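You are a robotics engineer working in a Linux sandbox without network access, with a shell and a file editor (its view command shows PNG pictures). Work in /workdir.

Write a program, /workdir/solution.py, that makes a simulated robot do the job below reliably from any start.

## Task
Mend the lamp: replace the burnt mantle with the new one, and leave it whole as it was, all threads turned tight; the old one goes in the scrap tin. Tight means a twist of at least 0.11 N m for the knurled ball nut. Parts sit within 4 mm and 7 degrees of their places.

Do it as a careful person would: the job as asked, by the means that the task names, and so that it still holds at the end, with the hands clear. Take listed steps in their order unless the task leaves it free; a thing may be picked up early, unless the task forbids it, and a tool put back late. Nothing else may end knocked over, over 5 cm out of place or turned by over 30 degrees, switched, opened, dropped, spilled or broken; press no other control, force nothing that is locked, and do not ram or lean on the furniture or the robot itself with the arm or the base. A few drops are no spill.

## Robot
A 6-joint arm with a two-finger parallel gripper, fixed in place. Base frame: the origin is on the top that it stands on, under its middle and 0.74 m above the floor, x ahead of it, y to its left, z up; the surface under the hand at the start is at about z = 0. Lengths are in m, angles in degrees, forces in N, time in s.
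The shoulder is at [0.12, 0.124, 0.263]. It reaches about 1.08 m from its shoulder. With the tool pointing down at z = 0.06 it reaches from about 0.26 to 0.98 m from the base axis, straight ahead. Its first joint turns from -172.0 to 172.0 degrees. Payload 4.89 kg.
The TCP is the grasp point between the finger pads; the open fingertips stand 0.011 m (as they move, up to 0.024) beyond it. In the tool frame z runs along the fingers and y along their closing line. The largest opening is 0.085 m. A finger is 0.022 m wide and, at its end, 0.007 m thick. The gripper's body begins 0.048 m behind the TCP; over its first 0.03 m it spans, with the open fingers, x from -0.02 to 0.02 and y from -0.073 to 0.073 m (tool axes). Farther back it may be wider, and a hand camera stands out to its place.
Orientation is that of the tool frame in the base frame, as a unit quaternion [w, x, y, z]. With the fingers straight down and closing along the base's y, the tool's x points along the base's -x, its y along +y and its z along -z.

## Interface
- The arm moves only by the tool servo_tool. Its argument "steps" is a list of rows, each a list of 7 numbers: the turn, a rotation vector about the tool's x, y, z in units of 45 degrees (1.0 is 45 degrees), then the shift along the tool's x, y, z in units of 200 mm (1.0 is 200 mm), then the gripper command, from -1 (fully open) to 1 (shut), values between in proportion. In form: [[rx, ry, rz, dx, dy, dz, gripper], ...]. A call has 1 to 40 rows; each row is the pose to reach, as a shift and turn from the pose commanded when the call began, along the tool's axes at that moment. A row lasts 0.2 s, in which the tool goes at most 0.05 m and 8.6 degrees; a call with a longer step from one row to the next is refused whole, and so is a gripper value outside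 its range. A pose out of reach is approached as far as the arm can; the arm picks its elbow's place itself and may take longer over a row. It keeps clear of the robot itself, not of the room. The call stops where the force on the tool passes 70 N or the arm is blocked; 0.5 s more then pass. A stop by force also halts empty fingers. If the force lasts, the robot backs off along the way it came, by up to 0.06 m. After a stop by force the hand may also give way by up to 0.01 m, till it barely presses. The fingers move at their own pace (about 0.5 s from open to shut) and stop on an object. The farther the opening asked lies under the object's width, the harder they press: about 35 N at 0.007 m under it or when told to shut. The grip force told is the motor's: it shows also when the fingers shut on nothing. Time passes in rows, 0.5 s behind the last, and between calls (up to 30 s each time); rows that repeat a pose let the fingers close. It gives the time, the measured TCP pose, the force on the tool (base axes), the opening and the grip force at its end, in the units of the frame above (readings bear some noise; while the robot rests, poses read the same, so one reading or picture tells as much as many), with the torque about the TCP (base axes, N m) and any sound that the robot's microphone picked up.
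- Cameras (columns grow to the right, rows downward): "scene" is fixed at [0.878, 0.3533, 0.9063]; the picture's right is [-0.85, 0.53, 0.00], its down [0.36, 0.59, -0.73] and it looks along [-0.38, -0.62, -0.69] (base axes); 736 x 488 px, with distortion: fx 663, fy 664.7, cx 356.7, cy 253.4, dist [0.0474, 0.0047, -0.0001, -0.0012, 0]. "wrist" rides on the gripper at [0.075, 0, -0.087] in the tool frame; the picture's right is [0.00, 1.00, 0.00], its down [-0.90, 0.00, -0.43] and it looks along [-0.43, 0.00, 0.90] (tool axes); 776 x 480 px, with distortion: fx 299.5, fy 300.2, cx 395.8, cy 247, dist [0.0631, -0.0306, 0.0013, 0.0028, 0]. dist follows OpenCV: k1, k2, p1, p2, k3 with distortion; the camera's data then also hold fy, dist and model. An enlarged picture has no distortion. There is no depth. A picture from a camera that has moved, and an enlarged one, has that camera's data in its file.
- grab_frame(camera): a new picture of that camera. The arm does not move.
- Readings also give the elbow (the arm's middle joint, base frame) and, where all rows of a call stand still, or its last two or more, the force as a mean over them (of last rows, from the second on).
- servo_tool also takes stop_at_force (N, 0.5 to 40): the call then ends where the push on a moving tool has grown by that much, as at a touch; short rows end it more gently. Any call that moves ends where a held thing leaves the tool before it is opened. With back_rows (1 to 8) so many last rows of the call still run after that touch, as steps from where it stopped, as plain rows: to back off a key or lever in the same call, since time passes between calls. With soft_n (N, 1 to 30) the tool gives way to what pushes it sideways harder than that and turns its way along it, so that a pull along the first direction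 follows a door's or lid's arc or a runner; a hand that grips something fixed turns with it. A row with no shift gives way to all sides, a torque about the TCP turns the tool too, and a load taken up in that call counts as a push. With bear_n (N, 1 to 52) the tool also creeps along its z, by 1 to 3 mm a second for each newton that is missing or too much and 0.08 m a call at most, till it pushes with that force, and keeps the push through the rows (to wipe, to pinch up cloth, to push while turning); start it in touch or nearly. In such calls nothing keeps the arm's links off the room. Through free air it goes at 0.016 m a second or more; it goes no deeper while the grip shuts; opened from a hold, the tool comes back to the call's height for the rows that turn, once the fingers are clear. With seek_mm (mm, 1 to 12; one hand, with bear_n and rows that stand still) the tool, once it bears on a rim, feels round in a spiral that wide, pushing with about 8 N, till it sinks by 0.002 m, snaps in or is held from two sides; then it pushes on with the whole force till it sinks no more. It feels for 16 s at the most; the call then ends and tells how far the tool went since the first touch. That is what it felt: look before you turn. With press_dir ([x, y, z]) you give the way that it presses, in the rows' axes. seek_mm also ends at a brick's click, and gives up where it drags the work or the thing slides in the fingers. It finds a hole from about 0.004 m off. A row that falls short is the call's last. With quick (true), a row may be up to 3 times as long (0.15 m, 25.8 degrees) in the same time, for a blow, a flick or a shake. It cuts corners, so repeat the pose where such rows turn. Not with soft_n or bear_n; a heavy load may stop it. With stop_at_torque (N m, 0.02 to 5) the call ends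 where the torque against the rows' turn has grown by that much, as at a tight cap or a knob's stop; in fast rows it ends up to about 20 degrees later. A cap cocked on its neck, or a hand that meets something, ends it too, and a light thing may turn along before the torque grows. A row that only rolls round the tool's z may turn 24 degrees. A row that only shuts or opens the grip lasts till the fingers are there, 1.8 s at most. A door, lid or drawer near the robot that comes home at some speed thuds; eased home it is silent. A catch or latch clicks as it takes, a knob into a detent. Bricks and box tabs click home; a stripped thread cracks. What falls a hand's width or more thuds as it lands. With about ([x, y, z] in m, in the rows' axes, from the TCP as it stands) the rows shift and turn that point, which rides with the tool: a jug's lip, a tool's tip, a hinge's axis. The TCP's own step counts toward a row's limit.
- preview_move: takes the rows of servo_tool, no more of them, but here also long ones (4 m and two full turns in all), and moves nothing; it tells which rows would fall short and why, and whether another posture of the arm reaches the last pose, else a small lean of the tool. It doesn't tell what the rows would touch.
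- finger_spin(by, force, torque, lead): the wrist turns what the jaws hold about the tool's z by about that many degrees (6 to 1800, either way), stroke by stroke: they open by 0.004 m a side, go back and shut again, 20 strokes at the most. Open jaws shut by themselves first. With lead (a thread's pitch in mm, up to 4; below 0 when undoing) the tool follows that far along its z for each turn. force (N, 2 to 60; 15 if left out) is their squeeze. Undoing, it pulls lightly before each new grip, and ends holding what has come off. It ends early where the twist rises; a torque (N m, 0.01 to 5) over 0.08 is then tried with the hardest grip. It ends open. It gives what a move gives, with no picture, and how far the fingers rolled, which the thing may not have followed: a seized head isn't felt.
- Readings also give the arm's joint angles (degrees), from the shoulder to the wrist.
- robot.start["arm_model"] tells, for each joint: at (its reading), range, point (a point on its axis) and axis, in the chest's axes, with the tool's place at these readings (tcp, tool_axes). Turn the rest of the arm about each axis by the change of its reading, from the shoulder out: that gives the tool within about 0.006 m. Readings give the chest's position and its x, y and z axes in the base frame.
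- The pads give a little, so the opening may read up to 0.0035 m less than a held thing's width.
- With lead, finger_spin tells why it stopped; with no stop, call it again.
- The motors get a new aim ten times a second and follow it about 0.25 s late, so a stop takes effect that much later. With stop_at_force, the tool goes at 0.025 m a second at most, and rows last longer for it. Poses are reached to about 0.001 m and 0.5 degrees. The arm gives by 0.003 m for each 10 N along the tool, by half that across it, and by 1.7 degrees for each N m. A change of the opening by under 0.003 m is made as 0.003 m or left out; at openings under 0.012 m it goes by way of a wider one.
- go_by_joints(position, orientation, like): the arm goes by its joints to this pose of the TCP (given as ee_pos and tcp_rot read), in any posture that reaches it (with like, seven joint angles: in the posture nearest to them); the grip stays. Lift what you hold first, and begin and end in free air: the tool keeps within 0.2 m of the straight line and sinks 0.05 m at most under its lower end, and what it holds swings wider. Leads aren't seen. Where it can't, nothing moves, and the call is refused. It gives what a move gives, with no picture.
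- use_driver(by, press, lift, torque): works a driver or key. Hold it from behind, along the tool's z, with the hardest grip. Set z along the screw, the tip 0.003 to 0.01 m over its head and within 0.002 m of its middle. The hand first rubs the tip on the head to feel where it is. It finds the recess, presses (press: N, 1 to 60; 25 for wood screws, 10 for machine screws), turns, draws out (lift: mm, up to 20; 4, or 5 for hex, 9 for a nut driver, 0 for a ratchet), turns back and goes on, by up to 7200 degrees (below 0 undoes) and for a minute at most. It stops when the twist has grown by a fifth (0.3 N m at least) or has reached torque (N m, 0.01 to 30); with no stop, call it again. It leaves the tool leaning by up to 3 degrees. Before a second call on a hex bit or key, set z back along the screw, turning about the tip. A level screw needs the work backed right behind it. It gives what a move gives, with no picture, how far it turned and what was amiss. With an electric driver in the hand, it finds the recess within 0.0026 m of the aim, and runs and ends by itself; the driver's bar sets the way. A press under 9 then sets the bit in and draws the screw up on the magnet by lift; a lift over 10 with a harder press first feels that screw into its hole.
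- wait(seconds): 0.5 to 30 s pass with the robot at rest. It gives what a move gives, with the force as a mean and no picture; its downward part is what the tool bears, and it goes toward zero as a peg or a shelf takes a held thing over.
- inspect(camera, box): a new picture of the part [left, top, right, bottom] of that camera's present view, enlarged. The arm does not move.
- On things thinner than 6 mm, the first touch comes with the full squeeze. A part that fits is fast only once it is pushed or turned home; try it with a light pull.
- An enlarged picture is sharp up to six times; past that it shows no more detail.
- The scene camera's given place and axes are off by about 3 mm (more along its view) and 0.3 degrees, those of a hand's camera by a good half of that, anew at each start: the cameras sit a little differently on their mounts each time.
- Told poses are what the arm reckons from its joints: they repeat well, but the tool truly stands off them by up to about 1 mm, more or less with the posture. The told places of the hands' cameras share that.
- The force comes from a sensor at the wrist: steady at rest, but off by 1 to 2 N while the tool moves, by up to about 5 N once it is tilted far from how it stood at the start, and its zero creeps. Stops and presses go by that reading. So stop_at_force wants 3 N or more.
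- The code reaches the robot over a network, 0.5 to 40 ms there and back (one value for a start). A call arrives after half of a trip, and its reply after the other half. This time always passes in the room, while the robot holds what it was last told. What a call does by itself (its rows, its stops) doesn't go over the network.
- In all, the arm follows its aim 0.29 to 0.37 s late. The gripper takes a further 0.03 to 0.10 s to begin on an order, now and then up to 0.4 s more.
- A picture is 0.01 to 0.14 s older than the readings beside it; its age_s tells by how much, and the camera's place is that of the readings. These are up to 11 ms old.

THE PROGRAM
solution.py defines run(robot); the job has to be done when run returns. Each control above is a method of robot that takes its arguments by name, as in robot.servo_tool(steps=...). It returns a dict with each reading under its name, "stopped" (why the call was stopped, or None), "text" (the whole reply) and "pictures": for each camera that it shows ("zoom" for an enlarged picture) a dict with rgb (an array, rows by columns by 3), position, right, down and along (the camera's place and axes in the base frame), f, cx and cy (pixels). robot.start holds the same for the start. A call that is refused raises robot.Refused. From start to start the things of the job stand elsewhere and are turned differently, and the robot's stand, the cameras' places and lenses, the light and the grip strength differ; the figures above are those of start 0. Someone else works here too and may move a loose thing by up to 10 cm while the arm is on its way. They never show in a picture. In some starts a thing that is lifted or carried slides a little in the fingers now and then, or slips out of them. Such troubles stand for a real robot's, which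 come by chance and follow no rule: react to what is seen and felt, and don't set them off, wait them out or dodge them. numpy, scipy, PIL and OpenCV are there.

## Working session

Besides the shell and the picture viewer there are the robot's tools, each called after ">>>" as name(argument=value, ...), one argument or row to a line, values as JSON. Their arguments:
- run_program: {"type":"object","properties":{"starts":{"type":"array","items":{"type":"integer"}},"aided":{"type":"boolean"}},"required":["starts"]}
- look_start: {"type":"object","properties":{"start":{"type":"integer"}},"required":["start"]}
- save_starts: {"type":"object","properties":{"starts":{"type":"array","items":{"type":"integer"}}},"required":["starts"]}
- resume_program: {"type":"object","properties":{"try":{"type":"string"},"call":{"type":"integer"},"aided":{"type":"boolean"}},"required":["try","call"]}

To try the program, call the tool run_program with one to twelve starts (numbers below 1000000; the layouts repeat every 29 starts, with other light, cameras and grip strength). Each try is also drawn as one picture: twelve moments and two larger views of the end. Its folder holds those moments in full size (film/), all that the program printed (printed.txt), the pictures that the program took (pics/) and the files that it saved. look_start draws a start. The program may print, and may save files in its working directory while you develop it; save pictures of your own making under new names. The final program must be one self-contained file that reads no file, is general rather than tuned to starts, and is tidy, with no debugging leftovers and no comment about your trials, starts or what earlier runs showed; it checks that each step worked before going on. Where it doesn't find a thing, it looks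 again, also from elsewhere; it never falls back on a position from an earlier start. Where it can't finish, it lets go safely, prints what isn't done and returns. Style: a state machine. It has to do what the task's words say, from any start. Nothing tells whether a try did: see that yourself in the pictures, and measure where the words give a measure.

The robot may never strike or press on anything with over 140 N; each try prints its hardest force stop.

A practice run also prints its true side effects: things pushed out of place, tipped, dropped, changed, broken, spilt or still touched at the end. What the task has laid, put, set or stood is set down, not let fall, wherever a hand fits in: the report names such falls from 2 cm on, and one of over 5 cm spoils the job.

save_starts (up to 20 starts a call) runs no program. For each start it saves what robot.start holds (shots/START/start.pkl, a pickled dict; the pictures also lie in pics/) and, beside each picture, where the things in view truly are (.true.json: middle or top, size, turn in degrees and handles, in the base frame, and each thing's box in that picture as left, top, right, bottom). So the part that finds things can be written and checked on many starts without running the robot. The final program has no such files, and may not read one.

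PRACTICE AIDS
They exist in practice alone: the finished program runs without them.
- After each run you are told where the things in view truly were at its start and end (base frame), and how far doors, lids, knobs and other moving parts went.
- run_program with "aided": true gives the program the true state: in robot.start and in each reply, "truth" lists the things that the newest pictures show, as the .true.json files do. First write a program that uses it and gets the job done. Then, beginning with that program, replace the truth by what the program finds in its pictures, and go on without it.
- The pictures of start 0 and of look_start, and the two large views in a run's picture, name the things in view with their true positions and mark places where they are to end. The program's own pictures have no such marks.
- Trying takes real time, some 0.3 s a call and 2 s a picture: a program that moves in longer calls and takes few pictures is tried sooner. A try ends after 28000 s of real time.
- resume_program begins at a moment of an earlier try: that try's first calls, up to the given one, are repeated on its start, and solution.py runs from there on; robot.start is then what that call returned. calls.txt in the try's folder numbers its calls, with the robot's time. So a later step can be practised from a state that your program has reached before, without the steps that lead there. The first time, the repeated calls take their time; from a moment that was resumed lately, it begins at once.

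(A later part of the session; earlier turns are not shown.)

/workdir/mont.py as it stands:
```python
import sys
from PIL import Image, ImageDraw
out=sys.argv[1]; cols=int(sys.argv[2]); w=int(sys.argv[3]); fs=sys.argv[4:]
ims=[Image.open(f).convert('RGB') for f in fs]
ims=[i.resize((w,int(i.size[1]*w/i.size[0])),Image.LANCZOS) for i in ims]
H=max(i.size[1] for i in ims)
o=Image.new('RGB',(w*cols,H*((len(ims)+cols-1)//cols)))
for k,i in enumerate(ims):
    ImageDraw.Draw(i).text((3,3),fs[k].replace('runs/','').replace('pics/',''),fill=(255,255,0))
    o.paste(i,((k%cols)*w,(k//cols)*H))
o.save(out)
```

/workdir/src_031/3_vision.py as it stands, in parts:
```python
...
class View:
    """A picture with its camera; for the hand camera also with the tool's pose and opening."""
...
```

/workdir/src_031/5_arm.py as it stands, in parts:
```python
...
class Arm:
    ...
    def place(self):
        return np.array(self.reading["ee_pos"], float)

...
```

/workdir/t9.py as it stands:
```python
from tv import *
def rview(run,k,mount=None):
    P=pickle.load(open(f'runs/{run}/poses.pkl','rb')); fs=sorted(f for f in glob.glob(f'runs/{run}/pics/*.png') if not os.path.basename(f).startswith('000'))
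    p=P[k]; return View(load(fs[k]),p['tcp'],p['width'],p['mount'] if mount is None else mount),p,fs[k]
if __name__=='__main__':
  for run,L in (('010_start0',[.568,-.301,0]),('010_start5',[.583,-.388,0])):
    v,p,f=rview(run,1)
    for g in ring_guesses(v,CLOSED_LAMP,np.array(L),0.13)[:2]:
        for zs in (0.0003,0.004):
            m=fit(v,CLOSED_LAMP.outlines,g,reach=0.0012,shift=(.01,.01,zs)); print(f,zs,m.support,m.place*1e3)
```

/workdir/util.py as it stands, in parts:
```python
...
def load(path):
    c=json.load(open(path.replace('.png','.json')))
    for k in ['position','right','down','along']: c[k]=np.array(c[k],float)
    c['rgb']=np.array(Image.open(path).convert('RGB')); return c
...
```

>>> run_program(
  starts=[134,135,136,137,138,139,140,141,142,143,144,145],
)

```text
start 134: the program ran to its end; ended at 684 s after 373 calls; force stops 0; side effects: none; picture: runs/033_start134/film.png
truly, at the start (base frame, m): camp lamp base middle [0.643, -0.148, 0.118], turned -157.0 degrees; white mantle middle [0.665, -0.139, 0.139], turned -157.0 degrees; new mantle middle [0.301, -0.195, 0.023], turned 157.0 degrees; glass globe middle [0.643, -0.148, 0.143], turned -157.0 degrees; lamp hood middle [0.643, -0.148, 0.198], turned -157.0 degrees; rain cover middle [0.643, -0.148, 0.222], turned -157.0 degrees; knurled ball nut middle [0.643, -0.148, 0.242], turned -157.0 degrees; burnt mantle middle [0.621, -0.158, 0.139], turned -157.0 degrees; mantle scrap top [0.812, -0.353, 0.004], turned 161.0 degrees
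truly, at the end (base frame, m): camp lamp base middle [0.643, -0.148, 0.118], turned -157.0 degrees; white mantle middle [0.665, -0.139, 0.139], turned -157.0 degrees; new mantle middle [0.621, -0.158, 0.139], turned 158.0 degrees; glass globe middle [0.643, -0.148, 0.143], turned -159.0 degrees; lamp hood middle [0.643, -0.148, 0.198], turned -156.0 degrees; rain cover middle [0.643, -0.148, 0.222], turned -150.0 degrees; knurled ball nut middle [0.643, -0.148, 0.242], turned 74.0 degrees; burnt mantle middle [0.83, -0.351, 0.027], turned -141.0 degrees; mantle scrap top [0.812, -0.353, 0.004], turned 161.0 degrees; scrap tin middle [0.812, -0.353, 0.011], turned 161.0 degrees
The ball nut is set aside.
PICK, rain cover: it left the fingers
The rain cover is set aside.
The hood is set aside.
The globe is set aside.
The burnt mantle is put in the scrap tin.
The new mantle is fitted to the lamp.
The globe is fitted to the lamp.
The hood is fitted to the lamp.
The rain cover is fitted to the lamp.
The ball nut is turned tight with 0.19 N m.
The ball nut is fitted to the lamp.
The lamp is mended and the burnt mantle is in the scrap tin.

start 135: the program ran to its end; ended at 695 s after 362 calls; force stops 0; side effects: none; picture: runs/033_start135/film.png
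truly, at the start (base frame, m): camp lamp base middle [0.678, -0.152, 0.118], turned 136.0 degrees; white mantle middle [0.695, -0.169, 0.139], turned 136.0 degrees; new mantle middle [0.456, -0.089, 0.023], turned -113.0 degrees; glass globe middle [0.678, -0.152, 0.143], turned 136.0 degrees; lamp hood middle [0.678, -0.152, 0.198], turned 136.0 degrees; rain cover middle [0.678, -0.152, 0.222], turned 136.0 degrees; knurled ball nut middle [0.678, -0.152, 0.242], turned 136.0 degrees; burnt mantle middle [0.66, -0.135, 0.139], turned 136.0 degrees; mantle scrap top [0.882, -0.134, 0.004], turned -147.0 degrees
truly, at the end (base frame, m): camp lamp base middle [0.677, -0.153, 0.118], turned 136.0 degrees; white mantle middle [0.694, -0.169, 0.139], turned 135.0 degrees; new mantle middle [0.659, -0.136, 0.139], turned 142.0 degrees; glass globe middle [0.676, -0.153, 0.143], turned 133.0 degrees; lamp hood middle [0.676, -0.153, 0.198], turned 137.0 degrees; rain cover middle [0.677, -0.153, 0.222], turned 140.0 degrees; knurled ball nut middle [0.677, -0.153, 0.242], turned 10.0 degrees; burnt mantle middle [0.883, -0.13, 0.027], turned -89.0 degrees; mantle scrap top [0.882, -0.134, 0.004], turned -147.0 degrees; scrap tin middle [0.882, -0.134, 0.011], turned -147.0 degrees
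The ball nut is set aside.
The rain cover is set aside.
The hood is set aside.
The globe is set aside.
The burnt mantle is put in the scrap tin.
The new mantle is fitted to the lamp.
The globe is fitted to the lamp.
The hood is fitted to the lamp.
PICK, rain cover: the jaws did not close on the rain cover
The rain cover is fitted to the lamp.
The ball nut is turned tight with 0.17 N m.
The ball nut is fitted to the lamp.
The lamp is mended and the burnt mantle is in the scrap tin.

start 136: the program ran to its end; ended at 674 s after 353 calls; force stops 0; side effects: none; picture: runs/033_start136/film.png
truly, at the start (base frame, m): camp lamp base middle [0.501, -0.319, 0.118], turned -177.0 degrees; white mantle middle [0.525, -0.317, 0.139], turned -177.0 degrees; new mantle middle [0.432, -0.115, 0.023], turned -155.0 degrees; glass globe middle [0.501, -0.319, 0.143], turned -177.0 degrees; lamp hood middle [0.501, -0.319, 0.198], turned -177.0 degrees; rain cover middle [0.501, -0.319, 0.222], turned -177.0 degrees; knurled ball nut middle [0.501, -0.319, 0.242], turned -177.0 degrees; mantle scrap top [0.645, -0.266, 0.004], turned 88.0 degrees; camp lamp leaflet middle [0.156, -0.488, 0.133], turned -168.0 degrees
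truly, at the end (base frame, m): camp lamp base middle [0.501, -0.318, 0.118], turned -177.0 degrees; white mantle middle [0.525, -0.317, 0.139], turned -177.0 degrees; glass globe middle [0.501, -0.318, 0.143], turned -179.0 degrees; lamp hood middle [0.502, -0.318, 0.198], turned -172.0 degrees; rain cover middle [0.501, -0.318, 0.222], turned -174.0 degrees; knurled ball nut middle [0.501, -0.318, 0.242], turned 56.0 degrees; burnt mantle middle [0.641, -0.264, 0.027], turned 1.0 degrees; mantle scrap top [0.645, -0.266, 0.004], turned 88.0 degrees; scrap tin middle [0.645, -0.266, 0.011], turned 88.0 degrees
The ball nut is set aside.
The rain cover is set aside.
The hood is set aside.
The globe is set aside.
The burnt mantle is put in the scrap tin.
The new mantle is fitted to the lamp.
The globe is fitted to the lamp.
The hood is fitted to the lamp.
The rain cover is fitted to the lamp.
The ball nut is turned tight with 0.17 N m.
The ball nut is fitted to the lamp.
The lamp is mended and the burnt mantle is in the scrap tin.

start 137: the program ran to its end; ended at 649 s after 343 calls; force stops 0; side effects: none; picture: runs/033_start137/film.png
truly, at the start (base frame, m): camp lamp base middle [0.334, 0.719, 0.118], turned -100.0 degrees; white mantle middle [0.338, 0.743, 0.139], turned -100.0 degrees; new mantle middle [0.222, 0.53, 0.023], turned -46.0 degrees; glass globe middle [0.334, 0.719, 0.143], turned -100.0 degrees; lamp hood middle [0.334, 0.719, 0.198], turned -100.0 degrees; rain cover middle [0.334, 0.719, 0.222], turned -100.0 degrees; knurled ball nut middle [0.334, 0.719, 0.242], turned -100.0 degrees; burnt mantle middle [0.33, 0.696, 0.139], turned -100.0 degrees; mantle scrap top [0.105, 0.747, 0.004], turned -71.0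 degrees; camp lamp leaflet middle [0.472, 0.256, 0.133], turned -75.0 degrees
truly, at the end (base frame, m): camp lamp base middle [0.334, 0.72, 0.118], turned -100.0 degrees; white mantle middle [0.338, 0.743, 0.139], turned -100.0 degrees; new mantle middle [0.33, 0.697, 0.139], turned 30.0 degrees; glass globe middle [0.334, 0.719, 0.143], turned -101.0 degrees; lamp hood middle [0.334, 0.72, 0.198], turned -105.0 degrees; rain cover middle [0.334, 0.72, 0.222], turned -104.0 degrees; knurled ball nut middle [0.334, 0.72, 0.242], turned 132.0 degrees; burnt mantle middle [0.107, 0.755, 0.027], turned -99.0 degrees; mantle scrap top [0.105, 0.747, 0.004], turned -71.0 degrees
The ball nut is set aside.
The rain cover is set aside.
The hood is set aside.
The globe is set aside.
The burnt mantle is put in the scrap tin.
The new mantle is fitted to the lamp.
The globe is fitted to the lamp.
The hood is fitted to the lamp.
The rain cover is fitted to the lamp.
The ball nut is turned tight with 0.18 N m.
The ball nut is fitted to the lamp.
The lamp is mended and the burnt mantle is in the scrap tin.

start 138: the program ran to its end; ended at 633 s after 337 calls; force stops 0; side effects: none; picture: runs/033_start138/film.png
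truly, at the start (base frame, m): camp lamp base middle [0.648, -0.224, 0.118], turned -117.0 degrees; new mantle middle [0.444, -0.263, 0.023], turned -30.0 degrees; glass globe middle [0.648, -0.224, 0.143], turned -117.0 degrees; lamp hood middle [0.648, -0.224, 0.198], turned -117.0 degrees; rain cover middle [0.648, -0.224, 0.222], turned -117.0 degrees; knurled ball nut middle [0.648, -0.224, 0.242], turned -117.0 degrees; burnt mantle middle [0.637, -0.245, 0.139], turned -117.0 degrees; mantle scrap top [0.894, -0.277, 0.004], turned -154.0 degrees
truly, at the end (base frame, m): camp lamp base middle [0.647, -0.225, 0.118], turned -118.0 degrees; glass globe middle [0.647, -0.225, 0.143], turned -119.0 degrees; lamp hood middle [0.647, -0.224, 0.198], turned -119.0 degrees; rain cover middle [0.648, -0.224, 0.222], turned -120.0 degrees; knurled ball nut middle [0.647, -0.225, 0.242], turned 116.0 degrees; burnt mantle middle [0.898, -0.276, 0.027], turned -147.0 degrees; mantle scrap top [0.894, -0.277, 0.004], turned -154.0 degrees; scrap tin middle [0.894, -0.277, 0.011], turned -154.0 degrees
The ball nut is set aside.
The rain cover is set aside.
The hood is set aside.
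The globe is set aside.
The burnt mantle is put in the scrap tin.
The new mantle is fitted to the lamp.
The globe is fitted to the lamp.
The hood is fitted to the lamp.
The rain cover is fitted to the lamp.
The ball nut is turned tight with 0.17 N m.
The ball nut is fitted to the lamp.
The lamp is mended and the burnt mantle is in the scrap tin.

start 139: the program ran to its end; ended at 647 s after 341 calls; force stops 0; side effects: none; picture: runs/033_start139/film.png
truly, at the start (base frame, m): camp lamp base middle [0.533, -0.355, 0.118], turned -135.0 degrees; white mantle middle [0.55, -0.338, 0.139], turned -135.0 degrees; new mantle middle [0.38, -0.292, 0.023], turned 22.0 degrees; glass globe middle [0.533, -0.355, 0.143], turned -135.0 degrees; lamp hood middle [0.533, -0.355, 0.198], turned -135.0 degrees; rain cover middle [0.533, -0.355, 0.222], turned -135.0 degrees; knurled ball nut middle [0.533, -0.355, 0.242], turned -135.0 degrees; mantle scrap top [0.79, -0.316, 0.004], turned -175.0 degrees
truly, at the end (base frame, m): camp lamp base middle [0.533, -0.354, 0.118], turned -135.0 degrees; white mantle middle [0.551, -0.337, 0.139], turned -135.0 degrees; glass globe middle [0.533, -0.355, 0.143], turned -135.0 degrees; lamp hood middle [0.534, -0.354, 0.198], turned -134.0 degrees; rain cover middle [0.534, -0.354, 0.222], turned -136.0 degrees; knurled ball nut middle [0.533, -0.354, 0.242], turned -26.0 degrees; burnt mantle middle [0.785, -0.316, 0.027], turned -15.0 degrees; mantle scrap top [0.79, -0.316, 0.004], turned -175.0 degrees
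The ball nut is set aside.
The rain cover is set aside.
The hood is set aside.
The globe is set aside.
The burnt mantle is put in the scrap tin.
The new mantle is fitted to the lamp.
The globe is fitted to the lamp.
The hood is fitted to the lamp.
The rain cover is fitted to the lamp.
The ball nut is turned tight with 0.17 N m.
The ball nut is fitted to the lamp.
The lamp is mended and the burnt mantle is in the scrap tin.

start 140: the program ran to its end; ended at 755 s after 388 calls; force stops 0; side effects: none; picture: runs/033_start140/film.png
truly, at the start (base frame, m): camp lamp base middle [0.683, -0.394, 0.118], turned 169.0 degrees; white mantle middle [0.706, -0.398, 0.139], turned 169.0 degrees; new mantle middle [0.529, -0.307, 0.023], turned -52.0 degrees; glass globe middle [0.683, -0.394, 0.143], turned 169.0 degrees; lamp hood middle [0.683, -0.394, 0.198], turned 169.0 degrees; rain cover middle [0.683, -0.394, 0.222], turned 169.0 degrees; knurled ball nut middle [0.683, -0.394, 0.242], turned 169.0 degrees; burnt mantle middle [0.659, -0.389, 0.139], turned 169.0 degrees; mantle scrap top [0.832, -0.178, 0.004], turned 159.0 degrees; camp lamp leaflet middle [0.314, -0.542, 0.133], turned 171.0 degrees
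truly, at the end (base frame, m): camp lamp base middle [0.683, -0.393, 0.118], turned 168.0 degrees; white mantle middle [0.707, -0.398, 0.139], turned 168.0 degrees; new mantle middle [0.66, -0.388, 0.139], turned 38.0 degrees; glass globe middle [0.684, -0.394, 0.143], turned 167.0 degrees; lamp hood middle [0.684, -0.393, 0.198], turned 169.0 degrees; rain cover middle [0.684, -0.394, 0.222], turned 169.0 degrees; knurled ball nut middle [0.683, -0.393, 0.242], turned -66.0 degrees; burnt mantle middle [0.837, -0.179, 0.027], turned 169.0 degrees; mantle scrap top [0.832, -0.178, 0.004], turned 159.0 degrees
The ball nut is set aside.
The rain cover is set aside.
The hood is set aside.
The globe is set aside.
The burnt mantle is put in the scrap tin.
The new mantle is fitted to the lamp.
The globe is fitted to the lamp.
The hood is fitted to the lamp.
The rain cover is fitted to the lamp.
PICK, ball nut: the jaws did not close on the ball nut
The ball nut is turned tight with 0.16 N m.
The ball nut is fitted to the lamp.
The lamp is mended and the burnt mantle is in the scrap tin.

start 141: the program ran to its end; ended at 673 s after 339 calls; force stops 0; side effects: none; picture: runs/033_start141/film.png
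truly, at the start (base frame, m): camp lamp base middle [0.556, -0.023, 0.118], turned -159.0 degrees; white mantle middle [0.579, -0.015, 0.139], turned -159.0 degrees; new mantle middle [0.683, -0.108, 0.023], turned -161.0 degrees; glass globe middle [0.556, -0.023, 0.143], turned -159.0 degrees; lamp hood middle [0.556, -0.023, 0.198], turned -159.0 degrees; rain cover middle [0.556, -0.023, 0.222], turned -159.0 degrees; knurled ball nut middle [0.556, -0.023, 0.242], turned -159.0 degrees; burnt mantle middle [0.534, -0.032, 0.139], turned -159.0 degrees; mantle scrap top [0.812, -0.291, 0.004], turned -156.0 degrees
truly, at the end (base frame, m): camp lamp base middle [0.557, -0.023, 0.118], turned -159.0 degrees; white mantle middle [0.579, -0.014, 0.139], turned -159.0 degrees; glass globe middle [0.557, -0.023, 0.143], turned -160.0 degrees; lamp hood middle [0.557, -0.022, 0.198], turned -160.0 degrees; rain cover middle [0.557, -0.022, 0.222], turned -160.0 degrees; knurled ball nut middle [0.557, -0.023, 0.242], turned -23.0 degrees; burnt mantle middle [0.815, -0.289, 0.027], turned -159.0 degrees; mantle scrap top [0.812, -0.291, 0.004], turned -156.0 degrees
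The ball nut is set aside.
The rain cover is set aside.
The hood is set aside.
The globe is set aside.
The burnt mantle is put in the scrap tin.
The new mantle is fitted to the lamp.
The globe is fitted to the lamp.
The hood is fitted to the lamp.
The rain cover is fitted to the lamp.
The ball nut is turned tight with 0.18 N m.
The ball nut is fitted to the lamp.
The lamp is mended and the burnt mantle is in the scrap tin.

start 142: the program ran to its end; ended at 696 s after 350 calls; force stops 0; side effects: none; picture: runs/033_start142/film.png
truly, at the start (base frame, m): camp lamp base middle [0.384, -0.378, 0.118], turned -153.0 degrees; white mantle middle [0.405, -0.367, 0.139], turned -153.0 degrees; new mantle middle [0.33, -0.198, 0.023], turned 71.0 degrees; glass globe middle [0.384, -0.378, 0.143], turned -153.0 degrees; lamp hood middle [0.384, -0.378, 0.198], turned -153.0 degrees; rain cover middle [0.384, -0.378, 0.222], turned -153.0 degrees; knurled ball nut middle [0.384, -0.378, 0.242], turned -153.0 degrees; burnt mantle middle [0.362, -0.389, 0.139], turned -153.0 degrees; mantle scrap top [0.572, -0.259, 0.004], turned 56.0 degrees
truly, at the end (base frame, m): camp lamp base middle [0.384, -0.378, 0.118], turned -154.0 degrees; white mantle middle [0.406, -0.367, 0.139], turned -155.0 degrees; new mantle middle [0.363, -0.388, 0.139], turned -159.0 degrees; glass globe middle [0.384, -0.377, 0.143], turned -154.0 degrees; lamp hood middle [0.384, -0.377, 0.198], turned -154.0 degrees; rain cover middle [0.384, -0.377, 0.222], turned -155.0 degrees; knurled ball nut middle [0.384, -0.378, 0.242], turned -14.0 degrees; burnt mantle middle [0.571, -0.262, 0.027], turned 87.0 degrees; mantle scrap top [0.572, -0.259, 0.004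], turned 56.0 degrees; scrap tin middle [0.572, -0.259, 0.011], turned 56.0 degrees
The ball nut is set aside.
The rain cover is set aside.
The hood is set aside.
The globe is set aside.
The burnt mantle is put in the scrap tin.
The new mantle is fitted to the lamp.
The globe is fitted to the lamp.
The hood is fitted to the lamp.
The rain cover is fitted to the lamp.
The ball nut is turned tight with 0.17 N m.
The ball nut is fitted to the lamp.
The lamp is mended and the burnt mantle is in the scrap tin.

start 143: the program ran to its end; ended at 635 s after 338 calls; force stops 0; side effects: none; picture: runs/033_start143/film.png
truly, at the start (base frame, m): camp lamp base middle [0.627, -0.136, 0.118], turned -175.0 degrees; white mantle middle [0.651, -0.134, 0.139], turned -175.0 degrees; new mantle middle [0.551, -0.317, 0.023], turned -159.0 degrees; glass globe middle [0.627, -0.136, 0.143], turned -175.0 degrees; lamp hood middle [0.627, -0.136, 0.198], turned -175.0 degrees; rain cover middle [0.627, -0.136, 0.222], turned -175.0 degrees; knurled ball nut middle [0.627, -0.136, 0.242], turned -175.0 degrees; burnt mantle middle [0.603, -0.138, 0.139], turned -175.0 degrees; mantle scrap top [0.806, -0.298, 0.004], turned 167.0 degrees
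truly, at the end (base frame, m): camp lamp base middle [0.627, -0.136, 0.118], turned -176.0 degrees; white mantle middle [0.651, -0.134, 0.139], turned -176.0 degrees; glass globe middle [0.627, -0.137, 0.143], turned -179.0 degrees; lamp hood middle [0.627, -0.136, 0.198], turned -177.0 degrees; rain cover middle [0.628, -0.136, 0.222], turned -177.0 degrees; knurled ball nut middle [0.627, -0.136, 0.242], turned 41.0 degrees; burnt mantle middle [0.804, -0.3, 0.027], turned 65.0 degrees; mantle scrap top [0.806, -0.298, 0.004], turned 167.0 degrees; scrap tin middle [0.806, -0.298, 0.011], turned 167.0 degrees
The ball nut is set aside.
The rain cover is set aside.
The hood is set aside.
The globe is set aside.
The burnt mantle is put in the scrap tin.
The new mantle is fitted to the lamp.
The globe is fitted to the lamp.
The hood is fitted to the lamp.
The rain cover is fitted to the lamp.
The ball nut is turned tight with 0.18 N m.
The ball nut is fitted to the lamp.
The lamp is mended and the burnt mantle is in the scrap tin.

start 144: the program ran to its end; ended at 680 s after 341 calls; force stops 0; side effects: none; picture: runs/033_start144/film.png
truly, at the start (base frame, m): camp lamp base middle [0.559, -0.289, 0.118], turned -130.0 degrees; white mantle middle [0.575, -0.271, 0.139], turned -130.0 degrees; new mantle middle [0.503, -0.451, 0.023], turned 52.0 degrees; glass globe middle [0.559, -0.289, 0.143], turned -130.0 degrees; lamp hood middle [0.559, -0.289, 0.198], turned -130.0 degrees; rain cover middle [0.559, -0.289, 0.222], turned -130.0 degrees; knurled ball nut middle [0.559, -0.289, 0.242], turned -130.0 degrees; mantle scrap top [0.784, -0.249, 0.004], turned 158.0 degrees
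truly, at the end (base frame, m): camp lamp base middle [0.56, -0.289, 0.118], turned -130.0 degrees; white mantle middle [0.575, -0.271, 0.139], turned -130.0 degrees; glass globe middle [0.56, -0.288, 0.143], turned -130.0 degrees; lamp hood middle [0.56, -0.289, 0.198], turned -130.0 degrees; rain cover middle [0.56, -0.289, 0.222], turned -128.0 degrees; knurled ball nut middle [0.56, -0.289, 0.242], turned 105.0 degrees; burnt mantle middle [0.776, -0.248, 0.027], turned -7.0 degrees; mantle scrap top [0.785, -0.249, 0.004], turned 158.0 degrees; scrap tin middle [0.785, -0.249, 0.011], turned 158.0 degrees
The ball nut is set aside.
The rain cover is set aside.
The hood is set aside.
The globe is set aside.
The burnt mantle is put in the scrap tin.
The new mantle is fitted to the lamp.
The globe is fitted to the lamp.
The hood is fitted to the lamp.
The rain cover is fitted to the lamp.
The ball nut is turned tight with 0.17 N m.
The ball nut is fitted to the lamp.
The lamp is mended and the burnt mantle is in the scrap tin.

start 145: the program ran to its end; ended at 669 s after 348 calls; force stops 0; side effects: none; picture: runs/033_start145/film.png
truly, at the start (base frame, m): camp lamp base middle [0.568, -0.301, 0.118], turned -167.0 degrees; white mantle middle [0.592, -0.295, 0.139], turned -167.0 degrees; new mantle middle [0.458, -0.194, 0.023], turned 85.0 degrees; glass globe middle [0.568, -0.301, 0.143], turned -167.0 degrees; lamp hood middle [0.568, -0.301, 0.198], turned -167.0 degrees; rain cover middle [0.568, -0.301, 0.222], turned -167.0 degrees; knurled ball nut middle [0.568, -0.301, 0.242], turned -167.0 degrees; mantle scrap top [0.769, -0.292, 0.004], turned -180.0 degrees
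truly, at the end (base frame, m): camp lamp base middle [0.567, -0.302, 0.118], turned -168.0 degrees; white mantle middle [0.591, -0.297, 0.139], turned -168.0 degrees; glass globe middle [0.568, -0.301, 0.143], turned -171.0 degrees; lamp hood middle [0.567, -0.301, 0.198], turned -168.0 degrees; rain cover middle [0.568, -0.301, 0.222], turned -172.0 degrees; knurled ball nut middle [0.567, -0.302, 0.242], turned 64.0 degrees; burnt mantle middle [0.766, -0.29, 0.027], turned -53.0 degrees; mantle scrap top [0.769, -0.292, 0.004], turned -180.0 degrees; scrap tin middle [0.769, -0.292, 0.011], turned -180.0 degrees
The ball nut is set aside.
The rain cover is set aside.
The hood is set aside.
The globe is set aside.
The burnt mantle is put in the scrap tin.
The new mantle is fitted to the lamp.
The globe is fitted to the lamp.
The hood is fitted to the lamp.
The rain cover is fitted to the lamp.
The ball nut is turned tight with 0.18 N m.
The ball nut is fitted to the lamp.
The lamp is mended and the burnt mantle is in the scrap tin.
```

```bash
cd /workdir && cat > lastglobe.py <<'E'
import sys,glob,os,json,numpy as np
from t10 import *
# the last enlarged view in which the globe is seen on the lamp
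out=[]
for run in sys.argv[1:]:
    fs=sorted(glob.glob(f'runs/{run}/pics/*_zoom.png'),key=lambda f:int(os.path.basename(f).split('_')[0]))
    best=None
    for f in fs:
        v=View(load(f)); h,w=v.hidden.shape; c=v.colours; mid=(slice(h//3,2*h//3),slice(w//2-w//8,w//2+w//8))
        if abs(v.place[2]-0.397)<0.01 and c.pale[mid].mean()>0.6: best=f
    out.append(best)
print(*out)
E
fs=$(OMP_NUM_THREADS=1 python lastglobe.py 033_start136 033_start138 033_start139 033_start141 033_start143 033_start144 033_start145 032_start124 032_start126 032_start131); echo $fs; python mont.py /tmp/m.png 5 300 $fs; ls runs/033_start134/pics/*.png | xargs -n1 basename | tr '\n' ' '
```

```text
runs/033_start136/pics/249_zoom.png runs/033_start138/pics/246_zoom.png runs/033_start139/pics/249_zoom.png runs/033_start141/pics/246_zoom.png runs/033_start143/pics/245_zoom.png runs/033_start144/pics/250_zoom.png runs/033_start145/pics/255_zoom.png runs/032_start124/pics/247_zoom.png runs/032_start126/pics/248_zoom.png runs/032_start131/pics/254_zoom.png
000_scene.png 000_wrist.png 003_wrist.png 007_zoom.png 012_zoom.png 015_wrist.png 019_zoom.png 079_wrist.png 083_zoom.png 097_zoom.png 100_zoom.png 120_wrist.png 123_zoom.png 143_wrist.png 147_zoom.png 167_wrist.png 171_zoom.png 186_zoom.png 198_zoom.png 204_zoom.png 216_zoom.png 230_zoom.png 234_zoom.png 238_wrist.png 239_zoom.png 243_zoom.png 256_zoom.png 270_zoom.png 275_zoom.png 288_zoom.png 302_zoom.png 307_zoom.png 320_zoom.png 333_zoom.png 339_zoom.png 350_zoom.png 420_zoom.png 
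```

View /tmp/m.png

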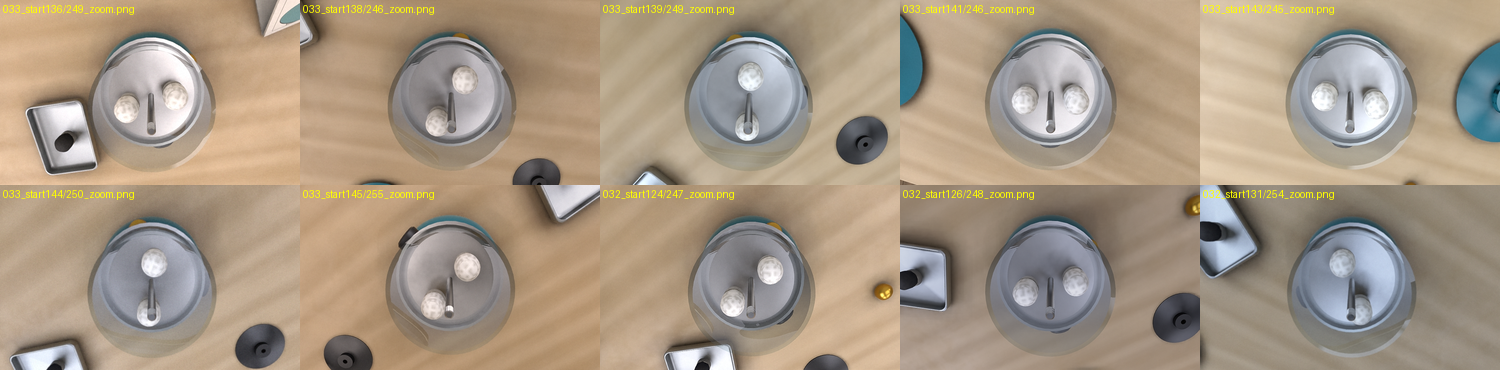

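```bash
cd /workdir && md5sum solution.py final_033.py && wc -l solution.py && ls runs | tail -15 && ls runs/033_start134/pics | tail -80 | head -60 && cat runs/033_start134/printed.txt
```

```text
b3196c357ad844ed581663091c970c76  solution.py
b3196c357ad844ed581663091c970c76  final_033.py
1660 solution.py
032_start131
032_start132
032_start133
033_start134
033_start135
033_start136
033_start137
033_start138
033_start139
033_start140
033_start141
033_start142
033_start143
033_start144
033_start145
000_scene.json
000_scene.png
000_wrist.json
000_wrist.png
003_wrist.json
003_wrist.png
007_zoom.json
007_zoom.png
012_zoom.json
012_zoom.png
015_wrist.json
015_wrist.png
019_zoom.json
019_zoom.png
079_wrist.json
079_wrist.png
083_zoom.json
083_zoom.png
097_zoom.json
097_zoom.png
100_zoom.json
100_zoom.png
120_wrist.json
120_wrist.png
123_zoom.json
123_zoom.png
143_wrist.json
143_wrist.png
147_zoom.json
147_zoom.png
167_wrist.json
167_wrist.png
171_zoom.json
171_zoom.png
186_zoom.json
186_zoom.png
198_zoom.json
198_zoom.png
204_zoom.json
204_zoom.png
216_zoom.json
216_zoom.png
230_zoom.json
230_zoom.png
234_zoom.json
234_zoom.png
238_wrist.json
238_wrist.png
239_zoom.json
239_zoom.png
243_zoom.json
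243_zoom.png
256_zoom.json
256_zoom.png
270_zoom.json
270_zoom.png
275_zoom.json
275_zoom.png
288_zoom.json
288_zoom.png
The ball nut is set aside.
PICK, rain cover: it left the fingers
The rain cover is set aside.
The hood is set aside.
The globe is set aside.
The burnt mantle is put in the scrap tin.
The new mantle is fitted to the lamp.
The globe is fitted to the lamp.
The hood is fitted to the lamp.
The rain cover is fitted to the lamp.
The ball nut is turned tight with 0.19 N m.
The ball nut is fitted to the lamp.
The lamp is mended and the burnt mantle is in the scrap tin.
```

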